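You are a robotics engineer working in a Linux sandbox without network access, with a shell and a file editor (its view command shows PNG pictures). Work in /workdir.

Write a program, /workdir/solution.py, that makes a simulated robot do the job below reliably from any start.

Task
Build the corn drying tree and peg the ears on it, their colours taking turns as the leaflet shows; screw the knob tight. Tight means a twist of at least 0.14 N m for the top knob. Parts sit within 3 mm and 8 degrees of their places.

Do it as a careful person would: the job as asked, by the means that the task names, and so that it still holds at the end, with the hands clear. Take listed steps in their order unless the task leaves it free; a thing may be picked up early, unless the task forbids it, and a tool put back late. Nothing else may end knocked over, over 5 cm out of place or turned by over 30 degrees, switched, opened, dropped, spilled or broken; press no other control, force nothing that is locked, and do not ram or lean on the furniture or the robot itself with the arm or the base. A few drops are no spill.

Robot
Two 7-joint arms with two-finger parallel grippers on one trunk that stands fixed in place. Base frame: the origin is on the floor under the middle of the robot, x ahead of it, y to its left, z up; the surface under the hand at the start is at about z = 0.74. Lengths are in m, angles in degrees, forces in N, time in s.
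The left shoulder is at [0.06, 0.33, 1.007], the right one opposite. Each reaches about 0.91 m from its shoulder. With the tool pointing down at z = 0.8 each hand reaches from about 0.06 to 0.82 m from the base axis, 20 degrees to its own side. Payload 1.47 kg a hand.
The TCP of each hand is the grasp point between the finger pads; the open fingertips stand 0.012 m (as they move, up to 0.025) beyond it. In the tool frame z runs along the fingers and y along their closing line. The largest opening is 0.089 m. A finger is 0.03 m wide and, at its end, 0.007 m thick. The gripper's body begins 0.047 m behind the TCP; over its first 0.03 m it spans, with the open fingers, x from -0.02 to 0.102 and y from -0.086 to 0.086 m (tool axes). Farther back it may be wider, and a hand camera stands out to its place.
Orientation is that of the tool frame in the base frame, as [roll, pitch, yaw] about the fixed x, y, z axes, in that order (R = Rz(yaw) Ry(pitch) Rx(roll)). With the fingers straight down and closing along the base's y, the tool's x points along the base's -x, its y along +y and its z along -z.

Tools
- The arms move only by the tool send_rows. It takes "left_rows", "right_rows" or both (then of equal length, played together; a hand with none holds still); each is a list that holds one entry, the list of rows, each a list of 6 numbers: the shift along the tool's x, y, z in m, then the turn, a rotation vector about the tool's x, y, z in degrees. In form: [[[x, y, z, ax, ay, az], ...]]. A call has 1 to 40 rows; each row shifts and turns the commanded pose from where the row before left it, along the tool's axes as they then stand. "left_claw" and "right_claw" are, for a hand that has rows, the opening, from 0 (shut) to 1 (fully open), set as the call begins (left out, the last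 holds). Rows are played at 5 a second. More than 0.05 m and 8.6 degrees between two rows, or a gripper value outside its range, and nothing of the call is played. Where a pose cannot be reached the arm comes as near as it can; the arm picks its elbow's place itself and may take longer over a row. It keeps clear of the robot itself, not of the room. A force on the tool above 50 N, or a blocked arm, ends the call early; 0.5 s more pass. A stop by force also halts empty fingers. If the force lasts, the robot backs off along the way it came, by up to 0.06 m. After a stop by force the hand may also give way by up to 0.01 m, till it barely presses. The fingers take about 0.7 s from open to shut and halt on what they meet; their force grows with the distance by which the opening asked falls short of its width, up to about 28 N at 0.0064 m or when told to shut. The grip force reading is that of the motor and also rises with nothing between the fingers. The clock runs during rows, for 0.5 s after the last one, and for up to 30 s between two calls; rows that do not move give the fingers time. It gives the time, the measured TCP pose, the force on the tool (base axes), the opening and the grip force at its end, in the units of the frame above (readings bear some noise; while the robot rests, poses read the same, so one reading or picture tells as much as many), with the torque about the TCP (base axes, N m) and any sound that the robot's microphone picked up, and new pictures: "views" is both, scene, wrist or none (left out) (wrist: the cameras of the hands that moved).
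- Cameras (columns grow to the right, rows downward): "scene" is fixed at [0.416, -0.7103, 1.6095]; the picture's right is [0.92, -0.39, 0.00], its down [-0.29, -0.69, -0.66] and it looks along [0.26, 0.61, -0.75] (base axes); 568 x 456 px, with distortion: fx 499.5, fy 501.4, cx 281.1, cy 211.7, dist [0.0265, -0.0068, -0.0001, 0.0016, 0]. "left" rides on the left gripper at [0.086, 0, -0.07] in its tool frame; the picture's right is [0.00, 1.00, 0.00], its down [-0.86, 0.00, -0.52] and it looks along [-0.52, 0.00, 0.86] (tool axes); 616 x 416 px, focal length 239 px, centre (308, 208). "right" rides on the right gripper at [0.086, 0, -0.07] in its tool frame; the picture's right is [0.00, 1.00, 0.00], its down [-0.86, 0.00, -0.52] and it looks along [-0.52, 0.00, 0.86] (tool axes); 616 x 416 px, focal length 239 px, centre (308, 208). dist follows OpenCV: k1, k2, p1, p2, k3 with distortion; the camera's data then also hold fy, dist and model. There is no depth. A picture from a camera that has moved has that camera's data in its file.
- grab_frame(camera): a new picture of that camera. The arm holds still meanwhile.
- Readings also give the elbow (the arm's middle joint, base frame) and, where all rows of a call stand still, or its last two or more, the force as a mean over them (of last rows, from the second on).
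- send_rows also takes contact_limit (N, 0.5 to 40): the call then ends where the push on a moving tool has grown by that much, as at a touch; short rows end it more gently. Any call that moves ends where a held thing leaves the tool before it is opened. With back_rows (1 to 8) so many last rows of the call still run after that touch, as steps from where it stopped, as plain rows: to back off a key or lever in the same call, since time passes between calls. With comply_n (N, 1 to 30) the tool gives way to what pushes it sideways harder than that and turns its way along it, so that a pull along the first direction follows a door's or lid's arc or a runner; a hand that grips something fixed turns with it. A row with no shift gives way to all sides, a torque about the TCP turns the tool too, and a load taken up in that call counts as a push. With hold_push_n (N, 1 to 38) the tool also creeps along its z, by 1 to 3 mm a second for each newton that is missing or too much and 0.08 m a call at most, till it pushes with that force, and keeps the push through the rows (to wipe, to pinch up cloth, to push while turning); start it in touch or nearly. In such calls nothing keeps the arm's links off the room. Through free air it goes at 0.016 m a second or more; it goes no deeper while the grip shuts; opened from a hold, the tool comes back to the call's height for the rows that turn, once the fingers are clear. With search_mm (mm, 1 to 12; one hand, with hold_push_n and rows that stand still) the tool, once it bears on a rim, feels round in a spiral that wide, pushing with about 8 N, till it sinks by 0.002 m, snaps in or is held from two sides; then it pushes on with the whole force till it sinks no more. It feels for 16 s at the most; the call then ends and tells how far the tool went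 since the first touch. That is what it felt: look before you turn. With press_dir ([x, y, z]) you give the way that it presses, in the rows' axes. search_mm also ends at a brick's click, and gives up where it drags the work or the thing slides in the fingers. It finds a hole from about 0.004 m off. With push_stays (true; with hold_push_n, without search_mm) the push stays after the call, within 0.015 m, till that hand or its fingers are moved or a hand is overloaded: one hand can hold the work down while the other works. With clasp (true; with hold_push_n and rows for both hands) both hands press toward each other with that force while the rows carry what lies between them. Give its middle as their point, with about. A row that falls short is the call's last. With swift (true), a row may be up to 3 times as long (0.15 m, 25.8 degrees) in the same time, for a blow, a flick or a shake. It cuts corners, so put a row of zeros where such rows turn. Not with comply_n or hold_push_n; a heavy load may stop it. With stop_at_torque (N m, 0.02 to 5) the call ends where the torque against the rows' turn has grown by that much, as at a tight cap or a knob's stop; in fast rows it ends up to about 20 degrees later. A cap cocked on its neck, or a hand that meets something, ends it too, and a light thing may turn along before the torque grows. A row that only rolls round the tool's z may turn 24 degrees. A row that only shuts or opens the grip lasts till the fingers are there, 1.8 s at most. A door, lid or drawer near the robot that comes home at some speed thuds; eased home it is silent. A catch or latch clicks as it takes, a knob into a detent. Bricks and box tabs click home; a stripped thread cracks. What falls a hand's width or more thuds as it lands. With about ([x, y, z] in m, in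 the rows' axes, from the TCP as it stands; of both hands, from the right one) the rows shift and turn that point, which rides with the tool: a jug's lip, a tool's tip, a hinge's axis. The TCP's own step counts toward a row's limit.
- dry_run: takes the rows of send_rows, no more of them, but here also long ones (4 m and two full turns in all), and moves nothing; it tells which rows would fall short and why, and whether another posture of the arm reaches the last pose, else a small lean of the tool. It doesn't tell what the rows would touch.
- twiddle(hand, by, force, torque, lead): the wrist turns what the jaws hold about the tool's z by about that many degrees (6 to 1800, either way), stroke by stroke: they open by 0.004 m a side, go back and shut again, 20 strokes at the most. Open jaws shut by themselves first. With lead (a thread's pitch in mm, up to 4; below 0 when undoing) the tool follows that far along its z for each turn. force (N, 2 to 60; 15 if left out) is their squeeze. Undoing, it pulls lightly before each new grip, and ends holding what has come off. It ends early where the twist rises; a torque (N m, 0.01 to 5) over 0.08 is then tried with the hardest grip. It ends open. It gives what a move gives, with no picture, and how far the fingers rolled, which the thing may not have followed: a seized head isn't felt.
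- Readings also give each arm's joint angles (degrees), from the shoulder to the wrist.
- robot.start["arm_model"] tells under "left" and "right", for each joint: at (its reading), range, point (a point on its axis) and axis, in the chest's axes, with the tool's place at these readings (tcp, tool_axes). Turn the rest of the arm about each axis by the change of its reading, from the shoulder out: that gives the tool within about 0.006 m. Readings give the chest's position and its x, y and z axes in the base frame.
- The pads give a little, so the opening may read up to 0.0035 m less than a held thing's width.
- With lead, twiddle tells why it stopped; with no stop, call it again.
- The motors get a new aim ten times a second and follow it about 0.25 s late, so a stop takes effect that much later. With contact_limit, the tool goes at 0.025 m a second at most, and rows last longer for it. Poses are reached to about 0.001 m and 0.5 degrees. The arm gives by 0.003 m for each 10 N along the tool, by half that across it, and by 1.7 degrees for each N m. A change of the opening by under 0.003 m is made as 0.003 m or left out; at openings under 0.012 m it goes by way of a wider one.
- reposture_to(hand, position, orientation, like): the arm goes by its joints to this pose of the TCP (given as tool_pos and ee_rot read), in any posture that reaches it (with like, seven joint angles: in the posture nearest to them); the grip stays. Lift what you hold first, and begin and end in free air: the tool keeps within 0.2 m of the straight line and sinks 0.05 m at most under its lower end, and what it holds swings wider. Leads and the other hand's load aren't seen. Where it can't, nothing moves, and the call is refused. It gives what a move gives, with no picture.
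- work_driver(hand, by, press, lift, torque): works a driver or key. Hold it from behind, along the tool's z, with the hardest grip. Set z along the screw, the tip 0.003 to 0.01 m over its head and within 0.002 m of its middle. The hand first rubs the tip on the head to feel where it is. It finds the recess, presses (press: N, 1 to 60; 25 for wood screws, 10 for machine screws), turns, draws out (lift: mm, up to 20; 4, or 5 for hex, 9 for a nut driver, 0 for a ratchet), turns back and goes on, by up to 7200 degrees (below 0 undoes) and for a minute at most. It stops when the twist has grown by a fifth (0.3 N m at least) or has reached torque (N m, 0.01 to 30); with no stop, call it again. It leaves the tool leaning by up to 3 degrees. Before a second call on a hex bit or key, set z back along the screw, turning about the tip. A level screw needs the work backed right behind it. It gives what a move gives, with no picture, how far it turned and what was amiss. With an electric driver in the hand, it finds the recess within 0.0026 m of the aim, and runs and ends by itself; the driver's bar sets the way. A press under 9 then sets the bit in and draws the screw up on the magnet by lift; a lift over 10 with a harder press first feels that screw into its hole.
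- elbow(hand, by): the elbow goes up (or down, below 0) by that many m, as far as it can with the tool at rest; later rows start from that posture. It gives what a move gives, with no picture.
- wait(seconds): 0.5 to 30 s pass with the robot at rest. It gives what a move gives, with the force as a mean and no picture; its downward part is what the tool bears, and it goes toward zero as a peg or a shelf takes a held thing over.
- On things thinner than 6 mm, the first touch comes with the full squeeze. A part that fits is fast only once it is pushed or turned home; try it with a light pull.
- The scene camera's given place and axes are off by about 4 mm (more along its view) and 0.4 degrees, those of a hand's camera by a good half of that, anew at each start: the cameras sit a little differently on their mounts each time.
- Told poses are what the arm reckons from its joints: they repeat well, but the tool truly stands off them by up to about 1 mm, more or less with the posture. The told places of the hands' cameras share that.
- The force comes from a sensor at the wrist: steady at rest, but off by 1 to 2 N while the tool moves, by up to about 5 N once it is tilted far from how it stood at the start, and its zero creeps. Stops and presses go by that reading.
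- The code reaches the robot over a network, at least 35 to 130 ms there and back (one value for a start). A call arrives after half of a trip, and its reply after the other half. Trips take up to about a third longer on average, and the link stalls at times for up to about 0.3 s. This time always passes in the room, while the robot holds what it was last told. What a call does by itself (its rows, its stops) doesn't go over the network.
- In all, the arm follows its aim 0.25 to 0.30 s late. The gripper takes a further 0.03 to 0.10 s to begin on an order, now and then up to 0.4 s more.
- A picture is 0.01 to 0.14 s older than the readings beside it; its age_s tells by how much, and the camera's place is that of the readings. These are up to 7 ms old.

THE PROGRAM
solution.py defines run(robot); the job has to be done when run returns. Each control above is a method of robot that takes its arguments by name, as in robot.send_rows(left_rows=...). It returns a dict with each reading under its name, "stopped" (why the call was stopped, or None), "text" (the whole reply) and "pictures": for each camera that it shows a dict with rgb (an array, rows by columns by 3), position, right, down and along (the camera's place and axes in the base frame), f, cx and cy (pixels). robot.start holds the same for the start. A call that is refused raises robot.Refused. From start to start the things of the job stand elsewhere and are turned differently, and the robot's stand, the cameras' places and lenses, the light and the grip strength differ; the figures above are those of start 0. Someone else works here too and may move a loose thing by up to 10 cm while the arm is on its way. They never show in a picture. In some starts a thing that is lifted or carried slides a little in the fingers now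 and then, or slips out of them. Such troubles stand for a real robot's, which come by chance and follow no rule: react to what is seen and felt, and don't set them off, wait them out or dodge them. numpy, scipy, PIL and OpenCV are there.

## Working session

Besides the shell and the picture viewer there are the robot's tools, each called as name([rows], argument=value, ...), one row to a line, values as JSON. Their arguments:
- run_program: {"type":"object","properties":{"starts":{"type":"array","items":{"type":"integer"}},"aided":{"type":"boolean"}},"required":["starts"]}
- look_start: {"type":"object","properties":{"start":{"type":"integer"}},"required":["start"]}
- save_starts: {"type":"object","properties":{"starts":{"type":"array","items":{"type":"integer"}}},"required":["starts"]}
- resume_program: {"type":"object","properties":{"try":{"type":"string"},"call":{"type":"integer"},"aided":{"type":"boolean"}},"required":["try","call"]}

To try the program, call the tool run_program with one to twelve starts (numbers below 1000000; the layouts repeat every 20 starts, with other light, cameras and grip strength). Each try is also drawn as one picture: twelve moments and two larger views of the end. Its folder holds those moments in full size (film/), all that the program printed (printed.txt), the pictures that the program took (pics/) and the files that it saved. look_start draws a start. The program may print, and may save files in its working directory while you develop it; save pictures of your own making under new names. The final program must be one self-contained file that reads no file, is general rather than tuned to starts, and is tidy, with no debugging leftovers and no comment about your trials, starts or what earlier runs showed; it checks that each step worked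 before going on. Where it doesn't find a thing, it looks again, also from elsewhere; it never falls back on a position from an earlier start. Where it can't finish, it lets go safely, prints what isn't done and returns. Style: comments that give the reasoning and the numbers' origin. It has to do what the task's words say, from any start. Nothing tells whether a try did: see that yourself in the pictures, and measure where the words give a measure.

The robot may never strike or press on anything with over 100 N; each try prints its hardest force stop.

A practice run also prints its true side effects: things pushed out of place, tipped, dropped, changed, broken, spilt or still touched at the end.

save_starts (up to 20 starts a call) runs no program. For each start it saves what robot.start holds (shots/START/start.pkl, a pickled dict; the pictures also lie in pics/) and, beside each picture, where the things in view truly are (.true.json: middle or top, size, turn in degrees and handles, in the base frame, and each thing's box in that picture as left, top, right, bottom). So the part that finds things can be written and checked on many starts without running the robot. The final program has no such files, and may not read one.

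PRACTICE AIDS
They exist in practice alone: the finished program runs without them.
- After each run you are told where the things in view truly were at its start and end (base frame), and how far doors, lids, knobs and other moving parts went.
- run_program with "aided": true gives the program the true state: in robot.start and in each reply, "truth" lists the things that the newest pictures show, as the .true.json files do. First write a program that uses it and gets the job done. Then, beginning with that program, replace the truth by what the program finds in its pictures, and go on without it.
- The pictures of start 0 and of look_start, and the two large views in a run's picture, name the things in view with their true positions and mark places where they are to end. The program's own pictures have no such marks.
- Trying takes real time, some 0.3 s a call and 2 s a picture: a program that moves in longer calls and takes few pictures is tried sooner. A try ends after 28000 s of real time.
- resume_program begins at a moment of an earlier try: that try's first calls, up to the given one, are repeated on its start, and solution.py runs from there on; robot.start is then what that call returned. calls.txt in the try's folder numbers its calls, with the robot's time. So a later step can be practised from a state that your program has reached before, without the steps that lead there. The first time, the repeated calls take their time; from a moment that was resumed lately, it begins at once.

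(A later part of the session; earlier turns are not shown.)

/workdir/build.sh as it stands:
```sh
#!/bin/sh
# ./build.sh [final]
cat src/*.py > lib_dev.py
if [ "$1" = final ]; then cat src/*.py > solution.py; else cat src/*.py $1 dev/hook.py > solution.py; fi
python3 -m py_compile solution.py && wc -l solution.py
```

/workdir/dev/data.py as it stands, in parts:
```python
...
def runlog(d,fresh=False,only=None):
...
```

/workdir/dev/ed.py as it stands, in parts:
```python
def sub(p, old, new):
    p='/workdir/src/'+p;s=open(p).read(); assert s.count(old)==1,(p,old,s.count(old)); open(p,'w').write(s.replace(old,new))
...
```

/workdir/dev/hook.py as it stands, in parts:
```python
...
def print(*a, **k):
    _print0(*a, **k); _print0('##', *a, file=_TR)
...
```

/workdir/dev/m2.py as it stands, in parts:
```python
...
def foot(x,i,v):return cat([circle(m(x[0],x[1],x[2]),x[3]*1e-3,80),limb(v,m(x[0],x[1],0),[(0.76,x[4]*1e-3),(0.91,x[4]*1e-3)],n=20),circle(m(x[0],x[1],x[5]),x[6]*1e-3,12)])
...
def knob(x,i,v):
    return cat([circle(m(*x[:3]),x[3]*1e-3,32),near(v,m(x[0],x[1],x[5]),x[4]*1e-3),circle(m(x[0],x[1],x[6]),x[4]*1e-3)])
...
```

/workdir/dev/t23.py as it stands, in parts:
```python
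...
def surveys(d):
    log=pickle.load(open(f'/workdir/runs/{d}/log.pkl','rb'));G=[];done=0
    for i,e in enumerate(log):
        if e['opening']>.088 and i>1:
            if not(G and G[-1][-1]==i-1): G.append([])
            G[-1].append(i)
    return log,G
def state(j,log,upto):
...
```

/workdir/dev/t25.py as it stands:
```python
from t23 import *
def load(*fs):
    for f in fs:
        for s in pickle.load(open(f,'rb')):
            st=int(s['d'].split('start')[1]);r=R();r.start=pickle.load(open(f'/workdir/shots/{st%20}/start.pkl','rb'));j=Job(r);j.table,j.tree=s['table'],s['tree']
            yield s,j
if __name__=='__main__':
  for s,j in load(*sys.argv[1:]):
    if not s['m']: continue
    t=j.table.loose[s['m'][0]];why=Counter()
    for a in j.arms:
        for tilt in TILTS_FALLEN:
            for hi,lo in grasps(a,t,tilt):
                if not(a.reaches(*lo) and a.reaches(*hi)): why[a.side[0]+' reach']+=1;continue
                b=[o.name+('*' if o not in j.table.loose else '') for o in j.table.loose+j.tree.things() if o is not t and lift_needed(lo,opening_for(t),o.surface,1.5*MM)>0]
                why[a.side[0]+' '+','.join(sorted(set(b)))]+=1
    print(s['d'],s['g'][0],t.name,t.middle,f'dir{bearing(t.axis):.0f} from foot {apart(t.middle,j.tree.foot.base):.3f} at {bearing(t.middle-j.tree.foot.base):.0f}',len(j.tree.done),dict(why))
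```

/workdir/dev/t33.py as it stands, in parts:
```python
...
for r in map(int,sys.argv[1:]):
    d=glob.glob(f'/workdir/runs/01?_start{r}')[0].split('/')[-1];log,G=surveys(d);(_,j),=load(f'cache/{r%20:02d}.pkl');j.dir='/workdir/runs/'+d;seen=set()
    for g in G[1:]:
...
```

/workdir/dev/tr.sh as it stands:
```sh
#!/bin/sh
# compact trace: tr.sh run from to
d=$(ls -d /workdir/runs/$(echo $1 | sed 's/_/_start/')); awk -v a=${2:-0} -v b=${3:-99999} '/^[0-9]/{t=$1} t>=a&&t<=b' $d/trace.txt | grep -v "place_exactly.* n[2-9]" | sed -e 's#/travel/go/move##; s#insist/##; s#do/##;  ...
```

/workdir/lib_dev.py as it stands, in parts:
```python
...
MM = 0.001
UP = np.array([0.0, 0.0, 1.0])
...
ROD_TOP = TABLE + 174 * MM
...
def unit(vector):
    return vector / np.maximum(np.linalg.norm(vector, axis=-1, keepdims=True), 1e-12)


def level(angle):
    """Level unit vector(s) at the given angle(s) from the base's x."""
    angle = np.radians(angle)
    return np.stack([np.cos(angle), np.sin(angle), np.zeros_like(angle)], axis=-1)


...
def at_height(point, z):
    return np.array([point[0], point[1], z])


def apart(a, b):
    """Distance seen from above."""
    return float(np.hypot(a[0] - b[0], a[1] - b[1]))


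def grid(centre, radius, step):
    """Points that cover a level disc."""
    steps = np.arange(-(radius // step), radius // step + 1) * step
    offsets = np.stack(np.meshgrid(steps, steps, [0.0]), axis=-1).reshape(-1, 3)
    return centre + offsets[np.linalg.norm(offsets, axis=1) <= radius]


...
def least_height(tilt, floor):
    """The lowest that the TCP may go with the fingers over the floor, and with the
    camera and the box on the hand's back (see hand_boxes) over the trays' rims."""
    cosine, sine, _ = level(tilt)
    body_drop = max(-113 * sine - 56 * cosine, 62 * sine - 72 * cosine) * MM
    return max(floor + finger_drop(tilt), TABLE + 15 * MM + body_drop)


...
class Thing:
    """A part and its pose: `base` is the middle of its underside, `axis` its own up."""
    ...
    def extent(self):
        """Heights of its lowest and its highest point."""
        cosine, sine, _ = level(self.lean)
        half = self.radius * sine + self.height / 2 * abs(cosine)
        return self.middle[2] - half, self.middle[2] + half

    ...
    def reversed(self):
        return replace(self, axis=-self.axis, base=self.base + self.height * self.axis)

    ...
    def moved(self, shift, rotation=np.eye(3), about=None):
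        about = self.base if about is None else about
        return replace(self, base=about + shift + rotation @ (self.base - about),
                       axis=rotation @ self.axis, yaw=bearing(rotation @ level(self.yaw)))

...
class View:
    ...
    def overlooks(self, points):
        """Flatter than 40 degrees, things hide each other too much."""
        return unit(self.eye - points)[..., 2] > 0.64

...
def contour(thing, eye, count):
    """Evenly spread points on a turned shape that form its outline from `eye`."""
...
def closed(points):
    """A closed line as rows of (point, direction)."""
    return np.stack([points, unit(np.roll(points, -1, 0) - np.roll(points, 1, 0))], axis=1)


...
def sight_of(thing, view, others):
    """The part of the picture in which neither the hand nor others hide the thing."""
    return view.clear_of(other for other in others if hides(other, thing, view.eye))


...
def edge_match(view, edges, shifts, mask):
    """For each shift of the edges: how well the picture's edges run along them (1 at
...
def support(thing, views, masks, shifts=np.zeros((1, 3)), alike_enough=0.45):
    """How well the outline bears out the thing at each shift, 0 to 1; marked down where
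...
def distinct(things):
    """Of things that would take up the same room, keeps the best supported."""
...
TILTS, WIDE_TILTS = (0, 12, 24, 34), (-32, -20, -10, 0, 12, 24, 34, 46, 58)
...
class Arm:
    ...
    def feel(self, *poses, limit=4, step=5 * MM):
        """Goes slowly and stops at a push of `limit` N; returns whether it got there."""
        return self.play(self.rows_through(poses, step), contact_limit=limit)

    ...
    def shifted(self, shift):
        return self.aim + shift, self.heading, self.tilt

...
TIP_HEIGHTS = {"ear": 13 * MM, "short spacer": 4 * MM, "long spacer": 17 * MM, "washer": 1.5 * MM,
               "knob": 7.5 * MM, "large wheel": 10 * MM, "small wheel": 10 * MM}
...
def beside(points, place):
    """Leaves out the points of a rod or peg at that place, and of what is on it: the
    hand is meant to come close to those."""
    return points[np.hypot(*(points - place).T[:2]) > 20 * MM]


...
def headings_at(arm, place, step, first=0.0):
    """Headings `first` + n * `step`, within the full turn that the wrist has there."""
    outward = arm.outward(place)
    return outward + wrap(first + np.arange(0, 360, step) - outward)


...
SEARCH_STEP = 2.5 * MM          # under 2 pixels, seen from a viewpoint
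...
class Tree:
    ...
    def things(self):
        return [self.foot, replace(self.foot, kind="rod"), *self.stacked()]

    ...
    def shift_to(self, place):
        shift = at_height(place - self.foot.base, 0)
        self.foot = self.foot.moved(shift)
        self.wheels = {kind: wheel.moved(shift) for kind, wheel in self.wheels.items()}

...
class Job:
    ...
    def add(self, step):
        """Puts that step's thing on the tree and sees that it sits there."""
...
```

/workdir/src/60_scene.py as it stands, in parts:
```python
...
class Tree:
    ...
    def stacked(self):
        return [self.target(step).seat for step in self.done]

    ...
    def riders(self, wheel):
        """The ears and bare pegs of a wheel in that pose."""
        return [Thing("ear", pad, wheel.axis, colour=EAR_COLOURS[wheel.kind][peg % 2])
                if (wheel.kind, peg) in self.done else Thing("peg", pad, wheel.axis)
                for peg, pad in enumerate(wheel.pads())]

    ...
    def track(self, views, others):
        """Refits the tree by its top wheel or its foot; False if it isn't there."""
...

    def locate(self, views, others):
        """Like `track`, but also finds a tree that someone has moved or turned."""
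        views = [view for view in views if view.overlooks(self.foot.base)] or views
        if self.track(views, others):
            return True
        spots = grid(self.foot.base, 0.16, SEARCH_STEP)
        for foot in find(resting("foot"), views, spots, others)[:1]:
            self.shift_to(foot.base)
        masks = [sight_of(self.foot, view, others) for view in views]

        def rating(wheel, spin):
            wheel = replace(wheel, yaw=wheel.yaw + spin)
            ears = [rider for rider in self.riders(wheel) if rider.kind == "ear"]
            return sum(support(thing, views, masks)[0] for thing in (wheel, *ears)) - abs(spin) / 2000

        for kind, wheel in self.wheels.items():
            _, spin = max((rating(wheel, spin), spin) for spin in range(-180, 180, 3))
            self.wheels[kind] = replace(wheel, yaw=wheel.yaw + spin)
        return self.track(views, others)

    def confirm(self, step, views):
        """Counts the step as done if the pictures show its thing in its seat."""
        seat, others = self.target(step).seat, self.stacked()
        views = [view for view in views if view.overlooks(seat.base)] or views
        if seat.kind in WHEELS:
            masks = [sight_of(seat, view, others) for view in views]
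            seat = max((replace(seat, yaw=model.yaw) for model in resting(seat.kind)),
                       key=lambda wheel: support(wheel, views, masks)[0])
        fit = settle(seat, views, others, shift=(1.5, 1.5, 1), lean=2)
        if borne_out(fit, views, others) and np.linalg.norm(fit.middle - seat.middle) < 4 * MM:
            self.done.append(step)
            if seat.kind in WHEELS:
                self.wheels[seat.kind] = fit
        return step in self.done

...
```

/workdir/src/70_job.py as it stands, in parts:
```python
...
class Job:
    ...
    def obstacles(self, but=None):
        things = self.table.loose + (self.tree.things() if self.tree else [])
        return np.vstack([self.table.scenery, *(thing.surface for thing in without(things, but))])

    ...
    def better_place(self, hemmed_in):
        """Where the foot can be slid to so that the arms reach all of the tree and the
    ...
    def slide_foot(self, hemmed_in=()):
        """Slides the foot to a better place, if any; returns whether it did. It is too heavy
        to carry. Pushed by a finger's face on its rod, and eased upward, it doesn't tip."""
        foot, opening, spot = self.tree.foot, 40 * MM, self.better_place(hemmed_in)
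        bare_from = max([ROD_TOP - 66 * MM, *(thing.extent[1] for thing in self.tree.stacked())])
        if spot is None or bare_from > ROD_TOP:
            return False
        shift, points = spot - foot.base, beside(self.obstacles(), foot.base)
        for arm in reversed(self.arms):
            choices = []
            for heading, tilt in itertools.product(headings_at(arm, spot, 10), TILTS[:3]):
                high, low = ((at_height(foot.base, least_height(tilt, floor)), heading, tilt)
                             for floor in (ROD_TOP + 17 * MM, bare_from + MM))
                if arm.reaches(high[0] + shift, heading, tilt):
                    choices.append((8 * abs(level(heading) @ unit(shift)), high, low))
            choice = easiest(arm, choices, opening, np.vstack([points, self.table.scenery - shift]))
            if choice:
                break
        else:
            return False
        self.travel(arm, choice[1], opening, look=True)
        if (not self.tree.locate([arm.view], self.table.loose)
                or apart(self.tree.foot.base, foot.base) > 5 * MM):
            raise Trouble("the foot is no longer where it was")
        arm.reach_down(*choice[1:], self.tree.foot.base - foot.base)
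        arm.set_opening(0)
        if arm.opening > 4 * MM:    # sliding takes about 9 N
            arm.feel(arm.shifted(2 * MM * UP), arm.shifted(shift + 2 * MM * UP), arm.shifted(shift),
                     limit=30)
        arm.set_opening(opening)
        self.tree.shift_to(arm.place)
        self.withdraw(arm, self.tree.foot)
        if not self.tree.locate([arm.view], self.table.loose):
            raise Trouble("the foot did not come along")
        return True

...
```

```bash
cd /workdir/dev && cat > t34.py <<'E'
# offline: can the tree's axis be refound by its round parts?
from t25 import *
rng=np.random.default_rng(0)
for r in map(int,sys.argv[1:]):
    d=glob.glob(f'/workdir/runs/01?_start{r}')[0].split('/')[-1];log,G=surveys(d);(_,j),=load(f'cache/{r%20:02d}.pkl');j.dir='/workdir/runs/'+d;seen=set()
    for g in G:
        state(j,log,g[0]);n=len(j.tree.done)
        if n in seen: continue
        seen.add(n);V=[v for v in runlog(d,only=g[:6]) if v];c=j.tree.foot.base
        T=[t['centre'] for v in V for t in v.e['truth'] or [] if 'foot' in t['name']];c=np.array(T[0]) if T else c
        out=[]
        for k in range(2):
            j.tree.shift_to(c+.1*level(rng.uniform(0,360)));W=[v for v in V if v.overlooks(j.tree.foot.base)];t0=time.time()
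            shifts=grid(np.zeros(3),.16,SEARCH_STEP)
            parts=[t for t in j.tree.things() if t.kind!='ear']
            m=sum(edge_match(v,np.vstack([closed(contour(p,v.eye,40)) for p in parts]),shifts,v.clear)[0] for v in W)/len(W)
            C=distinct(replace(j.tree.foot.moved(shifts[i]),kind='rod',score=m[i]) for i in np.argsort(-m)[:100])
            out.append([(round(apart(x.base,c)*1000),round(float(x.score),2)) for x in C[:3]])
        print(r,n,len(W),*out,round(time.time()-t0),flush=True)
E
for a in "100 102 103 104 106 107" "108 110 111 114 115 118"; do timeout 550 python3 t34.py $a > /tmp/p_${a// /_} 2>&1 & done; wait; cat /tmp/p_1*
```

```text
100 0 6 [(1, 0.52), (7, 0.34), (9, 0.27)] [(1, 0.53), (7, 0.34), (9, 0.28)] 1
100 11 6 [(72, 0.13), (101, 0.12), (2, 0.11)] [(72, 0.13), (103, 0.12), (2, 0.11)] 2
100 13 5 [(3, 0.12), (41, 0.12), (51, 0.11)] [(2, 0.11), (40, 0.11), (94, 0.1)] 2
100 19 4 [(3, 0.15), (67, 0.1), (31, 0.09)] [(5, 0.13), (67, 0.12), (60, 0.11)] 2
102 0 6 [(1, 0.5), (7, 0.35), (8, 0.31)] [(1, 0.48), (7, 0.33), (6, 0.28)] 1
102 13 6 [(1, 0.14), (61, 0.09), (92, 0.09)] [(2, 0.14), (70, 0.13), (102, 0.1)] 2
103 0 6 [(1, 0.53), (8, 0.34), (8, 0.31)] [(2, 0.49), (6, 0.31), (6, 0.29)] 1
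103 13 4 [(2, 0.12), (97, 0.11), (100, 0.09)] [(182, 0.16), (1, 0.16), (99, 0.13)] 2
104 0 6 [(2, 0.57), (6, 0.37), (9, 0.36)] [(2, 0.48), (6, 0.33), (9, 0.3)] 1
104 11 6 [(1, 0.16), (97, 0.13), (94, 0.12)] [(2, 0.16), (239, 0.13), (107, 0.13)] 2
104 12 6 [(1, 0.11), (70, 0.1), (99, 0.09)] [(88, 0.12), (1, 0.11), (69, 0.1)] 2
106 0 6 [(0, 0.49), (8, 0.29), (7, 0.28)] [(0, 0.48), (7, 0.3), (7, 0.27)] 1
106 1 6 [(1, 0.41), (6, 0.24), (8, 0.23)] [(2, 0.44), (5, 0.25), (8, 0.23)] 1
106 11 6 [(3, 0.17), (100, 0.15), (99, 0.12)] [(2, 0.18), (100, 0.15), (75, 0.12)] 2
106 12 6 [(3, 0.12), (104, 0.11), (103, 0.09)] [(1, 0.13), (104, 0.1), (102, 0.1)] 2
106 13 6 [(3, 0.14), (105, 0.09), (104, 0.08)] [(2, 0.15), (225, 0.09), (104, 0.09)] 2
107 0 6 [(1, 0.53), (8, 0.32), (6, 0.32)] [(1, 0.47), (7, 0.3), (8, 0.28)] 1
107 1 4 [(2, 0.42), (7, 0.24), (7, 0.21)] [(2, 0.48), (5, 0.28), (8, 0.25)] 1
108 0 6 [(2, 0.64), (8, 0.46), (8, 0.38)] [(2, 0.52), (8, 0.39), (6, 0.32)] 1
108 1 6 [(1, 0.4), (7, 0.33), (7, 0.2)] [(3, 0.39), (4, 0.27), (11, 0.23)] 1
108 13 4 [(3, 0.19), (100, 0.15), (104, 0.1)] [(3, 0.19), (100, 0.15), (102, 0.13)] 2
110 0 6 [(1, 0.49), (8, 0.31), (6, 0.28)] [(1, 0.53), (7, 0.32), (9, 0.29)] 1
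110 1 6 [(1, 0.34), (6, 0.23), (7, 0.22)] [(1, 0.34), (8, 0.23), (7, 0.22)] 1
110 13 6 [(1, 0.1), (41, 0.09), (59, 0.09)] [(1, 0.11), (40, 0.11), (43, 0.1)] 2
111 0 6 [(1, 0.53), (7, 0.33), (8, 0.3)] [(1, 0.4), (6, 0.3), (8, 0.22)] 1
111 13 6 [(2, 0.13), (101, 0.12), (72, 0.1)] [(1, 0.12), (144, 0.1), (81, 0.09)] 3
114 0 6 [(2, 0.48), (6, 0.28), (8, 0.25)] [(2, 0.49), (5, 0.37), (8, 0.31)] 1
114 1 6 [(1, 0.39), (8, 0.25), (7, 0.2)] [(2, 0.38), (6, 0.24), (9, 0.22)] 1
114 13 6 [(2, 0.16), (37, 0.11), (44, 0.11)] [(2, 0.16), (36, 0.11), (59, 0.11)] 3
115 0 5 [(2, 0.55), (6, 0.35), (10, 0.32)] [(0, 0.44), (8, 0.3), (8, 0.25)] 1
115 1 6 [(1, 0.38), (7, 0.22), (9, 0.2)] [(1, 0.41), (7, 0.25), (7, 0.2)] 1
115 11 6 [(3, 0.14), (100, 0.14), (108, 0.13)] [(2, 0.15), (99, 0.14), (107, 0.12)] 2
115 13 5 [(1, 0.21), (103, 0.12), (72, 0.11)] [(2, 0.17), (101, 0.1), (69, 0.09)] 2
118 0 6 [(3, 0.61), (5, 0.45), (10, 0.32)] [(1, 0.4), (8, 0.24), (6, 0.22)] 1
118 13 4 [(3, 0.14), (130, 0.11), (98, 0.1)] [(3, 0.13), (103, 0.12), (93, 0.11)] 1
```

```bash
cd /workdir && cat dev/ed.py && cat > /tmp/e.py <<'E'
import sys;sys.path.insert(0,'/workdir/dev')
from ed import *
sub('70_job.py','''        """Slides the foot to a better place, if any; returns whether it did. It is too heavy
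        to carry. Pushed by a finger's face on its rod, and eased upward, it doesn't tip."""
        foot, opening, spot = self.tree.foot, 40 * MM, self.better_place(hemmed_in)
        bare_from = max([ROD_TOP - 66 * MM, *(thing.extent[1] for thing in self.tree.stacked())])
        if spot is None or bare_from > ROD_TOP:
            return False
        shift, points = spot - foot.base, beside(self.obstacles(), foot.base)
        for arm in reversed(self.arms):
            choices = []
            for heading, tilt in itertools.product(headings_at(arm, spot, 10), TILTS[:3]):
                high, low = ((at_height(foot.base, least_height(tilt, floor)), heading, tilt)
                             for floor in (ROD_TOP + 17 * MM, bare_from + MM))
''','''        """Slides the foot to a better place, if any; returns whether it did. It is too heavy
        to carry. So that it doesn't tip, it is eased upward and pushed by a finger's face,
        as low as the fingers get: 65 mm down the rod, or on the small wheel's hub."""
        foot, opening, spot = self.tree.foot, 42 * MM, self.better_place(hemmed_in)
        if spot is None:
            return False
        tips, step, first = ROD_TOP - 65 * MM, 10, 0.0
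        if hub := self.tree.wheels.get("small wheel"):
            tips, step, first = hub.base[2] + TIP_HEIGHTS[hub.kind], 30, hub.yaw + 15
        shift, points = spot - foot.base, beside(self.obstacles(), foot.base)
        for arm in reversed(self.arms):
            choices = []
            for heading, tilt in itertools.product(headings_at(arm, spot, step, first), TILTS[:3]):
                high, low = ((at_height(foot.base, least_height(tilt, floor)), heading, tilt)
                             for floor in (ROD_TOP + 17 * MM, tips))
''')
sub('70_job.py','''        if arm.opening > 4 * MM:    # sliding takes about 9 N
            arm.feel(arm.shifted(2 * MM * UP), arm.shifted(shift + 2 * MM * UP), arm.shifted(shift),
                     limit=30)
''','''        if arm.opening > 4 * MM:    # it takes 9 to 13 N; a step back at the end eases the strain
            way = (2 * MM * UP, shift + 2 * MM * UP, shift - 4 * MM * unit(shift))
            arm.feel(*map(arm.shifted, way), limit=30)
''')
s=open('/workdir/src/60_scene.py').read()
a=s.index('    def locate(self');b=s.index('    def confirm(self')
s=s[:a]+'''    def likely_places(self, views):
        """Where the tree may have got to, by the outlines that a turn leaves alone."""
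        parts = [thing for thing in self.things() if thing.kind != "ear"]
        shifts = grid(np.zeros(3), 0.16, SEARCH_STEP)
        match = sum(edge_match(view, closed(contour(part, view.eye, 40)), shifts, view.clear)[0]
                    for view in views for part in parts)
        knobs = [Thing("knob", self.foot.base + shifts[index], score=match[index])
                 for index in np.argsort(-match)[:100]]
        return [knob.base for knob in distinct(knobs)[:4]]

    def find_turns(self, views, others):
        """Turns each wheel the way that the pictures bear out best, by its spokes and ears."""
        def rating(wheel, spin):
            wheel = replace(wheel, yaw=wheel.yaw + spin)
            things = [wheel, *(rider for rider in self.riders(wheel) if rider.kind == "ear")]
            return sum(support(thing, views, masks)[0] for thing in things) - abs(spin) / 2000

        masks = [sight_of(self.foot, view, others) for view in views]
        for kind, wheel in self.wheels.items():
            spin = max(range(-180, 180, 3), key=partial(rating, wheel))
            self.wheels[kind] = replace(wheel, yaw=wheel.yaw + spin)

    def locate(self, views, others):
        """Like `track`, but also finds a tree that someone has moved or turned."""
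        views = [view for view in views if view.overlooks(self.foot.base)] or views
        if self.track(views, others):
            return True
        last_seen = self.foot, self.wheels
        for place in self.likely_places(views):
            self.shift_to(place)
            self.find_turns(views, others)
            if self.track(views, others):
                return True
            self.foot, self.wheels = last_seen
        return False

'''+s[b:]
open('/workdir/src/60_scene.py','w').write(s)
E
python3 /tmp/e.py; python3 --version; ./build.sh final
cd dev; cat > t35.py <<'E'
# offline: displace and turn the believed tree; is it refound? (surveys, and single close views)
from t25 import *
rng=np.random.default_rng(0)
for r in map(int,sys.argv[1:]):
    d=glob.glob(f'/workdir/runs/01?_start{r}')[0].split('/')[-1];log,G=surveys(d);(_,j),=load(f'cache/{r%20:02d}.pkl');j.dir='/workdir/runs/'+d;seen=Counter()
    for g in G[::-1]:
        state(j,log,g[0]);n=len(j.tree.done);seen[n]+=1
        if seen[n]>1: continue
        V=[v for v in runlog(d,only=g[:6]) if v];c=j.tree.foot.base;y0=[round(w.yaw) for w in j.tree.wheels.values()]
        T=[t['centre'] for v in V for t in v.e['truth'] or [] if 'foot' in t['name']];c=np.array(T[0]) if T else c
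        j.tree.shift_to(c+.1*level(rng.uniform(0,360)));a=rng.uniform(-25,25);j.tree.wheels={k:replace(w,yaw=w.yaw+a) for k,w in j.tree.wheels.items()};t0=time.time()
        ok=j.tree.locate(V,[])
        print(r,n,ok,round(apart(j.tree.foot.base,c)*1000),y0,[(round(w.yaw),round(float(w.score),2)) for w in j.tree.wheels.values()],round(time.time()-t0),'s',flush=True)
E
for a in "100 102 103 104 106 107" "108 110 111 114 115 118"; do timeout 550 python3 t35.py $a > /tmp/p_${a// /_} 2>&1 & done; wait; cat /tmp/p_1*
```

```text
def sub(p, old, new):
    p='/workdir/src/'+p;s=open(p).read(); assert s.count(old)==1,(p,old,s.count(old)); open(p,'w').write(s.replace(old,new))
def between(p,a,b,new):
    p='/workdir/src/'+p;s=open(p).read(); i=s.index(a); j=s.index(b,i) if b else len(s); open(p,'w').write(s[:i]+new+s[j:])
Python 3.13.15
1701 solution.py
100 19 True 0 [22, 22] [(22, 0.0), (22, 0.8)] 7 s
100 13 True 1 [22, 22] [(22, 0.0), (22, 0.89)] 7 s
100 11 True 1 [22] [(22, 0.93)] 5 s
100 0 True 1 [] [] 0 s
102 13 True 0 [30, 30] [(28, 0.0), (25, 0.91)] 19 s
102 0 True 1 [] [] 1 s
103 13 True 2 [23, 53] [(24, 0.0), (53, 0.92)] 7 s
103 0 True 1 [] [] 1 s
104 12 True 1 [35, 30] [(19, 0.0), (20, 0.87)] 19 s
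104 11 True 1 [35] [(35, 0.9)] 6 s
104 0 True 1 [] [] 1 s
106 13 True 2 [39, 8] [(32, 0.0), (29, 0.9)] 6 s
106 12 True 1 [39, 9] [(40, 0.0), (6, 0.89)] 6 s
106 11 True 1 [40] [(39, 0.91)] 6 s
106 1 True 1 [] [] 1 s
106 0 True 1 [] [] 1 s
107 1 True 1 [] [] 1 s
107 0 True 1 [] [] 1 s
108 13 True 2 [30, 0] [(30, 0.0), (0, 0.92)] 5 s
108 1 True 2 [] [] 1 s
108 0 True 2 [] [] 0 s
110 13 True 0 [0, -1] [(-1, 0.0), (-1, 0.87)] 6 s
110 1 True 1 [] [] 1 s
110 0 True 0 [] [] 1 s
111 13 True 0 [34, 4] [(35, 0.0), (-48, 0.9)] 5 s
111 0 True 1 [] [] 0 s
114 13 True 1 [-1, -2] [(-2, 0.0), (-2, 0.9)] 6 s
114 1 True 1 [] [] 1 s
114 0 True 1 [] [] 1 s
115 13 True 1 [30, -1] [(-8, 0.0), (20, 0.91)] 5 s
115 11 True 1 [30] [(30, 0.94)] 6 s
115 1 True 1 [] [] 1 s
115 0 True 1 [] [] 0 s
118 13 True 2 [35, 5] [(36, 0.0), (5, 0.91)] 5 s
118 0 True 2 [] [] 1 s
```

```bash
cd /workdir && cat > /tmp/e.py <<'E'
import sys;sys.path.insert(0,'/workdir/dev')
from ed import *
sub('60_scene.py','''        knobs = [Thing("knob", self.foot.base + shifts[index], score=match[index])
                 for index in np.argsort(-match)[:100]]
        return [knob.base for knob in distinct(knobs)[:4]]
''','''        places = []
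        for place in self.foot.base + shifts[np.argsort(-match)[:100]]:
            if all(apart(place, better) > 25 * MM for better in places):
                places.append(place)
        return places[:4]
''')
E
python3 /tmp/e.py; ./build.sh dev/drop.py
```

```text
1764 solution.py
```

run_program(starts=[102,104,106,111,115,118], aided=true)

```text
start 102: the program ran to its end; ended at 485 s after 80 calls; force stops 0; side effects: none; picture: runs/014_start102/film.png
truly, at the start (base frame, m): drying tree foot middle [0.571, -0.033, 0.827], turned -98.0 degrees; short spacer middle [0.338, -0.045, 0.754], turned -92.0 degrees; large peg wheel middle [0.439, -0.341, 0.758], turned -89.0 degrees; yellow corn ear middle [0.625, 0.286, 0.776], turned -90.0 degrees; red corn ear middle [0.416, 0.232, 0.776], turned -63.0 degrees; yellow corn ear middle [0.681, 0.257, 0.772], turned 25.0 degrees; red corn ear middle [0.408, 0.36, 0.772], turned -78.0 degrees; yellow corn ear middle [0.379, 0.136, 0.776], turned -176.0 degrees; red corn ear middle [0.685, 0.319, 0.772], turned 9.0 degrees; yellow corn ear middle [0.567, 0.4, 0.772], turned -139.0 degrees; red corn ear middle [0.495, 0.154, 0.776], turned -90.0 degrees; long spacer middle [0.333, -0.157, 0.774], turned -92.0 degrees; small peg wheel middle [0.621, -0.339, 0.758], turned -89.0 degrees; purple corn ear middle [0.614, 0.17, 0.776], turned 65.0 degrees; cream corn ear middle [0.568, 0.246, 0.776], turned 134.0 degrees; purple corn ear middle [0.47, 0.365, 0.772], turned 101.0 degrees
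truly, at the end (base frame, m): drying tree foot middle [0.571, -0.033, 0.827], turned -98.0 degrees; short spacer middle [0.58, 0.045, 0.765], turned -25.0 degrees; large peg wheel middle [0.439, -0.341, 0.758], turned -89.0 degrees; yellow corn ear middle [0.625, 0.286, 0.776], turned -90.0 degrees; red corn ear middle [0.416, 0.232, 0.776], turned -63.0 degrees; yellow corn ear middle [0.681, 0.257, 0.772], turned 25.0 degrees; red corn ear middle [0.408, 0.36, 0.772], turned -78.0 degrees; yellow corn ear middle [0.379, 0.136, 0.776], turned -176.0 degrees; red corn ear middle [0.685, 0.319, 0.772], turned 9.0 degrees; yellow corn ear middle [0.567, 0.4, 0.772], turned -139.0 degrees; red corn ear middle [0.495, 0.154, 0.776], turned -90.0 degrees; long spacer middle [0.333, -0.157, 0.774], turned -92.0 degrees; small peg wheel middle [0.621, -0.339, 0.758], turned -89.0 degrees; purple corn ear middle [0.614, 0.17, 0.776], turned 65.0 degrees; cream corn ear middle [0.568, 0.246, 0.776], turned 134.0 degrees; purple corn ear middle [0.47, 0.365, 0.772], turned 101.0 degrees
DROP short spacer [ 0.5  -0.04  0.94] 60.9
Mishap: dev
Mishap: no short spacer is to be seen
Mishap: no short spacer is to be seen
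Mishap: no short spacer is to be seen
Not done: the tree lacks 1 x short spacer, 1 x large wheel, 4 x yellow ear, 4 x red ear, 1 x long spacer, 1 x small wheel, 1 x washer, 1 x knob, 3 x purple ear, 3 x cream ear
Not done: the knob is not tight.
real 779 cpu 377 pics 63

start 104: the program ran to its end; ended at 525 s after 163 calls; force stops 0; side effects: none; picture: runs/014_start104/film.png
truly, at the start (base frame, m): drying tree foot middle [0.606, -0.058, 0.827], turned -2.0 degrees; short spacer middle [0.41, 0.032, 0.754], turned -93.0 degrees; large peg wheel middle [0.488, -0.319, 0.758], turned -93.0 degrees; yellow corn ear middle [0.657, 0.271, 0.776], turned 18.0 degrees; red corn ear middle [0.437, 0.429, 0.772], turned -17.0 degrees; yellow corn ear middle [0.668, 0.361, 0.776], turned -62.0 degrees; red corn ear middle [0.489, 0.398, 0.772], turned 91.0 degrees; yellow corn ear middle [0.415, 0.204, 0.776], turned -90.0 degrees; red corn ear middle [0.545, 0.27, 0.776], turned -90.0 degrees; yellow corn ear middle [0.548, 0.427, 0.772], turned -70.0 degrees; red corn ear middle [0.545, 0.204, 0.776], turned -90.0 degrees; long spacer middle [0.405, -0.081, 0.774], turned -93.0 degrees; small peg wheel middle [0.67, -0.328, 0.758], turned -93.0 degrees; purple corn ear middle [0.73, 0.279, 0.772], turned 141.0 degrees; cream corn ear middle [0.545, 0.336, 0.776], turned -90.0 degrees; purple corn ear middle [0.4, 0.297, 0.776], turned 73.0 degrees
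truly, at the end (base frame, m): drying tree foot middle [0.606, -0.058, 0.827], turned -2.0 degrees; short spacer middle [0.605, -0.058, 0.767], turned -87.0 degrees; large peg wheel middle [0.605, -0.058, 0.791], turned -57.0 degrees; yellow corn ear middle [0.658, -0.14, 0.817], turned 25.0 degrees; red corn ear middle [0.626, 0.038, 0.817], turned -51.0 degrees; yellow corn ear middle [0.523, -0.111, 0.817], turned -114.0 degrees; red corn ear middle [0.584, -0.153, 0.817], turned 95.0 degrees; yellow corn ear middle [0.553, 0.024, 0.817], turned -104.0 degrees; red corn ear middle [0.7, -0.079, 0.817], turned 105.0 degrees; yellow corn ear middle [0.688, -0.005, 0.817], turned -173.0 degrees; red corn ear middle [0.509, -0.037, 0.817], turned -101.0 degrees; long spacer middle [0.606, -0.059, 0.833], turned -109.0 degrees; small peg wheel middle [0.606, -0.059, 0.877], turned -117.0 degrees; purple corn ear middle [0.73, 0.279, 0.772], turned 141.0 degrees; cream corn ear middle [0.544, 0.337, 0.776], turned -90.0 degrees; purple corn ear middle [0.399, 0.298, 0.776], turned 73.0 degrees
DROP small wheel [ 0.63 -0.17  0.94] 334.3
Mishap: dev
DROP washer [ 0.61 -0.06  0.97] 398.6
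Mishap: dev
Mishap: no washer can be brought to the tree
Mishap: no washer can be brought to the tree
Mishap: no washer can be brought to the tree
Not done: the tree lacks 1 x washer, 1 x knob, 3 x purple ear, 3 x cream ear
Not done: the knob is not tight.
real 787 cpu 84 pics 76

start 106: the program ran to its end; ended at 601 s after 198 calls; force stops 0; side effects: none; picture: runs/014_start106/film.png
truly, at the start (base frame, m): drying tree foot middle [0.599, 0.049, 0.827], turned -94.0 degrees; short spacer middle [0.36, 0.039, 0.754], turned -86.0 degrees; large peg wheel middle [0.438, -0.31, 0.758], turned -90.0 degrees; yellow corn ear middle [0.497, 0.251, 0.776], turned -161.0 degrees; red corn ear middle [0.37, 0.252, 0.776], turned -80.0 degrees; yellow corn ear middle [0.667, 0.395, 0.772], turned 128.0 degrees; red corn ear middle [0.474, 0.426, 0.772], turned -73.0 degrees; yellow corn ear middle [0.365, 0.204, 0.776], turned -90.0 degrees; red corn ear middle [0.679, 0.254, 0.772], turned -154.0 degrees; yellow corn ear middle [0.56, 0.336, 0.776], turned -90.0 degrees; red corn ear middle [0.495, 0.204, 0.776], turned -90.0 degrees; long spacer middle [0.369, -0.074, 0.774], turned -86.0 degrees; small peg wheel middle [0.62, -0.31, 0.758], turned -90.0 degrees; purple corn ear middle [0.592, 0.412, 0.772], turned -35.0 degrees; cream corn ear middle [0.495, 0.336, 0.776], turned -90.0 degrees; purple corn ear middle [0.406, 0.31, 0.776], turned -106.0 degrees
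truly, at the end (base frame, m): drying tree foot middle [0.599, 0.049, 0.827], turned -94.0 degrees; short spacer middle [0.599, 0.049, 0.767], turned -90.0 degrees; large peg wheel middle [0.598, 0.049, 0.791], turned -94.0 degrees; yellow corn ear middle [0.534, 0.123, 0.817], turned -98.0 degrees; red corn ear middle [0.501, 0.056, 0.817], turned -125.0 degrees; yellow corn ear middle [0.672, 0.114, 0.817], turned 105.0 degrees; red corn ear middle [0.605, 0.147, 0.817], turned -103.0 degrees; yellow corn ear middle [0.663, -0.025, 0.817], turned -55.0 degrees; red corn ear middle [0.592, -0.048, 0.817], turned 177.0 degrees; yellow corn ear middle [0.525, -0.016, 0.817], turned -134.0 degrees; red corn ear middle [0.696, 0.042, 0.817], turned -59.0 degrees; long spacer middle [0.599, 0.049, 0.833], turned -82.0 degrees; small peg wheel middle [0.599, 0.049, 0.877], turned -51.0 degrees; purple corn ear middle [0.592, 0.412, 0.772], turned -35.0 degrees; cream corn ear middle [0.494, 0.336, 0.776], turned -90.0 degrees; purple corn ear middle [0.405, 0.31, 0.776], turned -106.0 degrees
DROP large wheel [ 0.55 -0.06  0.96] 88.5
Mishap: dev
Mishap: the right hand was stopped: stopped in row 5 (right hand): the held thing left the tool; the commanded pose is now the measured one
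DROP small wheel [ 0.61 -0.17  0.91] 406.7
Mishap: dev
DROP washer [0.6  0.05 0.97] 473.8
Mishap: dev
Mishap: the fingers met something beside the washer
Mishap: the fingers met something beside the washer
Mishap: the fingers met something beside the washer
Not done: the tree lacks 1 x washer, 1 x knob, 3 x purple ear, 3 x cream ear
Not done: the knob is not tight.
real 804 cpu 76 pics 94

start 111: the program ran to its end; ended at 748 s after 204 calls; force stops 0; side effects: none; picture: runs/014_start111/film.png
truly, at the start (base frame, m): drying tree foot middle [0.572, -0.12, 0.827], turned 101.0 degrees; short spacer middle [0.341, -0.104, 0.754], turned -93.0 degrees; large peg wheel middle [0.432, -0.424, 0.758], turned -94.0 degrees; yellow corn ear middle [0.633, 0.262, 0.776], turned -139.0 degrees; red corn ear middle [0.47, 0.233, 0.776], turned -23.0 degrees; yellow corn ear middle [0.56, 0.17, 0.776], turned -90.0 degrees; red corn ear middle [0.347, 0.256, 0.776], turned -67.0 degrees; yellow corn ear middle [0.351, 0.079, 0.776], turned -7.0 degrees; red corn ear middle [0.685, 0.19, 0.772], turned -60.0 degrees; yellow corn ear middle [0.395, 0.334, 0.772], turned -45.0 degrees; red corn ear middle [0.495, 0.104, 0.776], turned -90.0 degrees; long spacer middle [0.334, -0.216, 0.774], turned -93.0 degrees; small peg wheel middle [0.613, -0.438, 0.758], turned -94.0 degrees; purple corn ear middle [0.625, 0.17, 0.776], turned -90.0 degrees; cream corn ear middle [0.539, 0.295, 0.772], turned -161.0 degrees; purple corn ear middle [0.43, 0.17, 0.776], turned -90.0 degrees
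truly, at the end (base frame, m): drying tree foot middle [0.572, -0.12, 0.827], turned 101.0 degrees; large peg wheel middle [0.572, -0.12, 0.791], turned -57.0 degrees; yellow corn ear middle [0.653, -0.066, 0.817], turned 175.0 degrees; red corn ear middle [0.476, -0.1, 0.817], turned -107.0 degrees; yellow corn ear middle [0.518, -0.038, 0.817], turned -109.0 degrees; red corn ear middle [0.592, -0.024, 0.817], turned -84.0 degrees; yellow corn ear middle [0.625, -0.201, 0.817], turned -44.0 degrees; red corn ear middle [0.552, -0.216, 0.817], turned -105.0 degrees; yellow corn ear middle [0.49, -0.173, 0.817], turned -123.0 degrees; red corn ear middle [0.668, -0.139, 0.817], turned -87.0 degrees; long spacer middle [0.572, -0.12, 0.833], turned -96.0 degrees; small peg wheel middle [0.572, -0.12, 0.877], turned -56.0 degrees; purple corn ear middle [0.547, -0.172, 0.903], turned -84.0 degrees; cream corn ear middle [0.597, -0.068, 0.903], turned -147.0 degrees; purple corn ear middle [0.54, -0.072, 0.903], turned -104.0 degrees; cream corn ear middle [0.515, -0.124, 0.903], turned 57.0 degrees
DROP knob [ 0.51 -0.1   0.94] 382.7
Mishap: dev
Done: the tree is built, the knob is tight and all ears are pegged.
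real 1581 cpu 47 pics 77

start 115: the program ran to its end; ended at 1185 s after 320 calls; force stops 0; side effects: none; picture: runs/014_start115/film.png
truly, at the start (base frame, m): drying tree foot middle [0.625, -0.066, 0.827], turned -36.0 degrees; short spacer middle [0.441, -0.041, 0.754], turned -94.0 degrees; large peg wheel middle [0.538, -0.36, 0.758], turned -90.0 degrees; yellow corn ear middle [0.781, 0.297, 0.772], turned -179.0 degrees; red corn ear middle [0.469, 0.376, 0.772], turned 59.0 degrees; yellow corn ear middle [0.729, 0.304, 0.776], turned 110.0 degrees; red corn ear middle [0.495, 0.242, 0.776], turned -165.0 degrees; yellow corn ear middle [0.448, 0.139, 0.776], turned 148.0 degrees; red corn ear middle [0.595, 0.22, 0.776], turned -90.0 degrees; yellow corn ear middle [0.663, 0.312, 0.776], turned -173.0 degrees; red corn ear middle [0.595, 0.154, 0.776], turned -90.0 degrees; long spacer middle [0.434, -0.154, 0.774], turned -94.0 degrees; small peg wheel middle [0.72, -0.36, 0.758], turned -90.0 degrees; purple corn ear middle [0.709, 0.228, 0.776], turned 53.0 degrees; cream corn ear middle [0.65, 0.252, 0.776], turned 60.0 degrees; purple corn ear middle [0.528, 0.383, 0.772], turned -31.0 degrees
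truly, at the end (base frame, m): drying tree foot middle [0.625, -0.066, 0.827], turned -36.0 degrees; short spacer middle [0.625, -0.066, 0.767], turned -47.0 degrees; large peg wheel middle [0.625, -0.066, 0.791], turned -61.0 degrees; yellow corn ear middle [0.578, 0.02, 0.817], turned 154.0 degrees; red corn ear middle [0.653, 0.028, 0.817], turned 25.0 degrees; yellow corn ear middle [0.711, -0.018, 0.817], turned 104.0 degrees; red corn ear middle [0.531, -0.038, 0.817], turned 140.0 degrees; yellow corn ear middle [0.672, -0.151, 0.817], turned 112.0 degrees; red corn ear middle [0.598, -0.159, 0.817], turned -105.0 degrees; yellow corn ear middle [0.539, -0.112, 0.817], turned 102.0 degrees; red corn ear middle [0.719, -0.093, 0.817], turned -106.0 degrees; long spacer middle [0.625, -0.066, 0.833], turned -98.0 degrees; small peg wheel middle [0.625, -0.066, 0.877], turned -60.0 degrees; purple corn ear middle [0.567, -0.066, 0.903], turned 30.0 degrees; cream corn ear middle [0.596, -0.017, 0.903], turned 76.0 degrees; purple corn ear middle [0.654, -0.016, 0.903], turned -24.0 degrees
DROP short spacer [ 0.59 -0.06  0.95] 59.6
Mishap: dev
DROP large wheel [ 0.58 -0.21  0.94] 142.4
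Mishap: dev
DROP small wheel [ 0.69 -0.27  0.9 ] 430.0
Mishap: dev
DROP knob [ 0.59 -0.05  0.95] 531.9
Mishap: dev
Mishap: the knob is no longer where it was
Mishap: the knob cannot be put in place with this grip
Done: the tree is built, the knob is tight and all ears are pegged.
real 2324 cpu 160 pics 137

start 118: the program ran to its end; ended at 801 s after 219 calls; force stops 0; side effects: none; picture: runs/014_start118/film.png
truly, at the start (base frame, m): drying tree foot middle [0.602, -0.139, 0.827], turned 7.0 degrees; short spacer middle [0.402, -0.06, 0.754], turned -85.0 degrees; large peg wheel middle [0.493, -0.417, 0.758], turned -90.0 degrees; yellow corn ear middle [0.713, 0.311, 0.772], turned 167.0 degrees; red corn ear middle [0.482, 0.261, 0.776], turned -77.0 degrees; yellow corn ear middle [0.73, 0.228, 0.772], turned 136.0 degrees; red corn ear middle [0.535, 0.216, 0.776], turned 9.0 degrees; yellow corn ear middle [0.415, 0.104, 0.776], turned -90.0 degrees; red corn ear middle [0.545, 0.17, 0.776], turned -90.0 degrees; yellow corn ear middle [0.54, 0.327, 0.772], turned 28.0 degrees; red corn ear middle [0.522, 0.095, 0.776], turned 160.0 degrees; long spacer middle [0.411, -0.172, 0.774], turned -85.0 degrees; small peg wheel middle [0.675, -0.418, 0.758], turned -90.0 degrees; purple corn ear middle [0.673, 0.211, 0.776], turned 18.0 degrees; cream corn ear middle [0.613, 0.299, 0.772], turned 159.0 degrees; purple corn ear middle [0.368, 0.293, 0.772], turned 146.0 degrees
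truly, at the end (base frame, m): drying tree foot middle [0.593, -0.131, 0.827], turned 9.0 degrees; large peg wheel middle [0.593, -0.131, 0.791], turned -55.0 degrees; yellow corn ear middle [0.673, -0.075, 0.817], turned 143.0 degrees; red corn ear middle [0.61, -0.035, 0.817], turned -112.0 degrees; red corn ear middle [0.496, -0.114, 0.817], turned 7.0 degrees; yellow corn ear middle [0.648, -0.211, 0.817], turned -139.0 degrees; red corn ear middle [0.688, -0.148, 0.817], turned -43.0 degrees; yellow corn ear middle [0.536, -0.05, 0.817], turned 0.0 degrees; red corn ear middle [0.575, -0.227, 0.817], turned 159.0 degrees; long spacer middle [0.593, -0.131, 0.833], turned -131.0 degrees; small peg wheel middle [0.593, -0.131, 0.877], turned -55.0 degrees; purple corn ear middle [0.561, -0.084, 0.903], turned -7.0 degrees; cream corn ear middle [0.617, -0.079, 0.903], turned 155.0 degrees; purple corn ear middle [0.651, -0.125, 0.903], turned 82.0 degrees; cream corn ear middle [0.626, -0.178, 0.903], turned -159.0 degrees; purple corn ear middle [0.569, -0.183, 0.903], turned -26.0 degrees
DROP short spacer [ 0.59 -0.13  0.97] 70.9
Mishap: dev
DROP knob [ 0.59 -0.13  0.97] 462.4
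Mishap: dev
Done: the tree is built, the knob is tight and all ears are pegged.
real 1618 cpu 64 pics 83
```

```bash
cd /workdir && cat dev/f.sh dev/show.py dev/at.py; grep -n "## " runs/014_start106/trace.txt | cut -c1-150; awk '/DROP washer/{f=1} f' runs/014_start106/trace.txt | grep -v "fit place_exactly .* ear\|travel/go\|rest/go" | cut -c1-170 | head -30
```

```text
#!/bin/sh
/workdir/dev/tr.sh $1 $2 $3 600 | sed -e 's/ q\[[^]]*\] e\[[^]]*\]//; s#add/put/##; s/stopped in row [0-9]* ([a-z]* hand): //' | cut -c1-${4:-150}
# show.py out cols scale R  run:idx[,idx..] ...   (R=0 full picture; else crop radius round the fit chosen by idx.k)
from data import *
out,cols,s,R=sys.argv[1],int(sys.argv[2]),float(sys.argv[3]),int(sys.argv[4]);ims=[];lab=[]
for a in sys.argv[5:]:
    d,ix=a.split(':');ix=[(int(i.split('.')[0]),int(i.split('.')[1]) if '.' in i else None) for i in ix.split(',')]
    V=runlog(d.replace('_','_start') if 'start' not in d else d,only=[i for i,_ in ix])
    for i,k in ix:
        v=V[i];F=[Thing(**b) for _,b in v.e['fits']];v.rgb=(255*(v.rgb/255)**0.8).astype(np.uint8)
        im=draw(v,F if k is None else [F[k]],s,text=not R)
        if k is not None: im=draw(v,[edges_of(Thing(**v.e['fits'][k][0]),v)[::3]],s,(255,0,255),im)
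        if R:
            c=((v.project(F[k or 0].middle) if F else np.array([308,290]))*s).astype(int);r=int(R*s);im=np.pad(im,((900,900),(900,900),(0,0)))[c[1]+900-r:c[1]+900+r,c[0]+900-r:c[0]+900+r]
        ims.append(im);lab.append(f'{d}:{i} {v.e["who"][:14]}'+(f' {F[k].score:.2f}' if k is not None else ''))
mont(ims,f'/workdir/v/{out}.png',cols,1,labels=lab)
# at.py out scale R  run:name:nth ...  crops round the nth (python index) place_exactly fit of that name: the last up to 3 views that show it
from data import *
out,s,R=sys.argv[1],float(sys.argv[2]),int(sys.argv[3]);ims=[];lab=[]
for a in sys.argv[4:]:
    d,name,ns=a.split(':');dd=d.replace('_','_start');log=pickle.load(open(f'/workdir/runs/{dd}/log.pkl','rb'))
    F=[(i,Thing(**b)) for i,e in enumerate(log) for _,b in e['fits'] if name in Thing(**b).name and e['opening']>2*Thing(**b).radius+.005]
    for n in ns.split(','):
        i,t=F[int(n)];ix=[i] if log[i]['opening']<.088 else range(i-5,i+1)
        V=[v for v in runlog(dd,only=ix) if v and sample(v.clear,v.project(t.middle)[None])[0]>.5 or v and len(ix)==1]
        for v in sorted(V,key=lambda v:np.linalg.norm(v.eye-t.middle))[:1]:
            v.rgb=(255*(v.rgb/255)**0.8).astype(np.uint8);z=s*(1 if len(ix)==1 else 2)
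            im=draw(v,[edges_of(t,v)[::2]],z,text=False);c=(v.project(t.middle)*z).astype(int);r=int(R*s)
            ims.append(np.pad(im,((900,900),(900,900),(0,0)))[c[1]+900-r:c[1]+900+r,c[0]+900-r:c[0]+900+r]);lab.append(f'{d}:{v.index} {t.score:.2f}')
mont(ims,f'/workdir/v/{out}.png',4,1,labels=lab)
56:## DROP large wheel [ 0.55 -0.06  0.96] 88.5
58:## Mishap: dev
99:## Mishap: the right hand was stopped: stopped in row 5 (right hand): the held thing left the tool; the commanded pose is now the measured one
280:## DROP small wheel [ 0.61 -0.17  0.91] 406.7
282:## Mishap: dev
327:## DROP washer [0.6  0.05 0.97] 473.8
329:## Mishap: dev
351:## Mishap: the fingers met something beside the washer
373:## Mishap: the fingers met something beside the washer
411:## Mishap: the fingers met something beside the washer
413:## Not done: the tree lacks 1 x washer, 1 x knob, 3 x purple ear, 3 x cream ear
414:## Not done: the knob is not tight.
415:## real 804 cpu 76 pics 94
## DROP washer [0.6  0.05 0.97] 473.8
## Mishap: dev
      fit track small wheel [598.9  47.9 862.9] d[-0.2 -0.5 -0.1] ax[-0.1 -0.3] yaw8.6 s0.90 n6
      fit confirm washer [597.5  46.3 887.5] d[-1.4 -1.6 -1.5] ax[-0.4  1. ] yaw41.1 s0.39 n3
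      fit place_exactly washer [415.3   5.  740. ] d[ 0.3 -0.   0. ] ax[0. 0.] yaw0.0 s0.94 n6
      fit place_exactly knob [352.4  93.7 744. ] d[-0.1  0.2  0. ] ax[0. 0.] yaw0.0 s0.89 n5
      fit place_exactly washer [415.5   6.7 740. ] d[ 0.2 -0.3  0. ] ax[0. 0.] yaw0.0 s0.94 n1
505.4 l take/pick/reach_down/feel [415.9   6.7 775.5] h-45 t0 w33.6 F[1.1 0.3 2.2] Tz0.01 q[39, 20, 3, 126, -2, 34, -2] e[17, 23, 126]  stopped in row 18 (left hand): the
## Mishap: the fingers met something beside the washer
      fit track small wheel [598.9  48.  863.2] d[0.  0.1 0.2] ax[-0.1 -0.3] yaw8.6 s0.90 n6
      fit confirm washer [598.2  46.5 888.3] d[-0.7 -1.4 -0.7] ax[ 0.6 -1.3] yaw41.1 s0.28 n3
      fit place_exactly washer [415.2   5.2 740. ] d[0.2 0.2 0. ] ax[0. 0.] yaw0.0 s0.93 n6
      fit place_exactly knob [352.6  93.5 744. ] d[0.1 0.  0. ] ax[0. 0.] yaw0.0 s0.88 n5
      fit place_exactly washer [415.5   6.9 740. ] d[ 0.3 -0.2  0. ] ax[0. 0.] yaw0.0 s0.90 n1
538.0 l take/pick/reach_down/feel [415.3   6.5 773.6] h-85 t-0 w33.9 F[0.4 0.3 0.4] Tz0.0 q[40, 20, 2, 126, -2, 34, -41] e[17, 23, 126]  stopped in row 18 (left hand): th
## Mishap: the fingers met something beside the washer
      fit track small wheel [598.8  47.9 863.1] d[-0.1 -0.   0.1] ax[-0.1 -0.5] yaw8.6 s0.89 n6
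      fit confirm washer [597.3  46.3 887.5] d[-1.4 -1.6 -1.5] ax[ 0.5 -0.2] yaw41.1 s0.36 n3
      fit place_exactly washer [415.1   5.2 740. ] d[0.1 0.2 0. ] ax[0. 0.] yaw0.0 s0.94 n6
      fit place_exactly knob [351.3  93.7 744. ] d[0.3 0.2 0. ] ax[0. 0.] yaw0.0 s0.89 n5
      fit track small wheel [598.8  48.3 862.8] d[ 0.1  0.3 -0.2] ax[ 0.  -0.4] yaw8.6 s0.88 n12
      fit confirm washer [600.8  48.6 887.8] d[ 1.9  0.4 -1.2] ax[0.9 3.2] yaw41.0 s0.32 n7
      fit place_exactly washer [415.2   5.3 740. ] d[-0.8  0.3  0. ] ax[0. 0.] yaw0.0 s0.94 n12
      fit place_exactly knob [351.3  94.1 744. ] d[0.3 0.1 0. ] ax[0. 0.] yaw0.0 s0.89 n10
      fit place_exactly washer [415.8   7.2 740. ] d[-0.3 -0.1  0. ] ax[0. 0.] yaw0.0 s0.91 n1
595.7 l take/pick/reach_down/feel [416.1   6.9 775.9] h-125 t-0 w33.6 F[0.8 0.1 1.4] Tz0.01 q[42, 20, 0, 126, 0, 34, -83] e[17, 23, 126]  stopped in row 18 (left hand): t
## Mishap: the fingers met something beside the washer
## Not done: the tree lacks 1 x washer, 1 x knob, 3 x purple ear, 3 x cream ear
## Not done: the knob is not tight.
## real 804 cpu 76 pics 94
```

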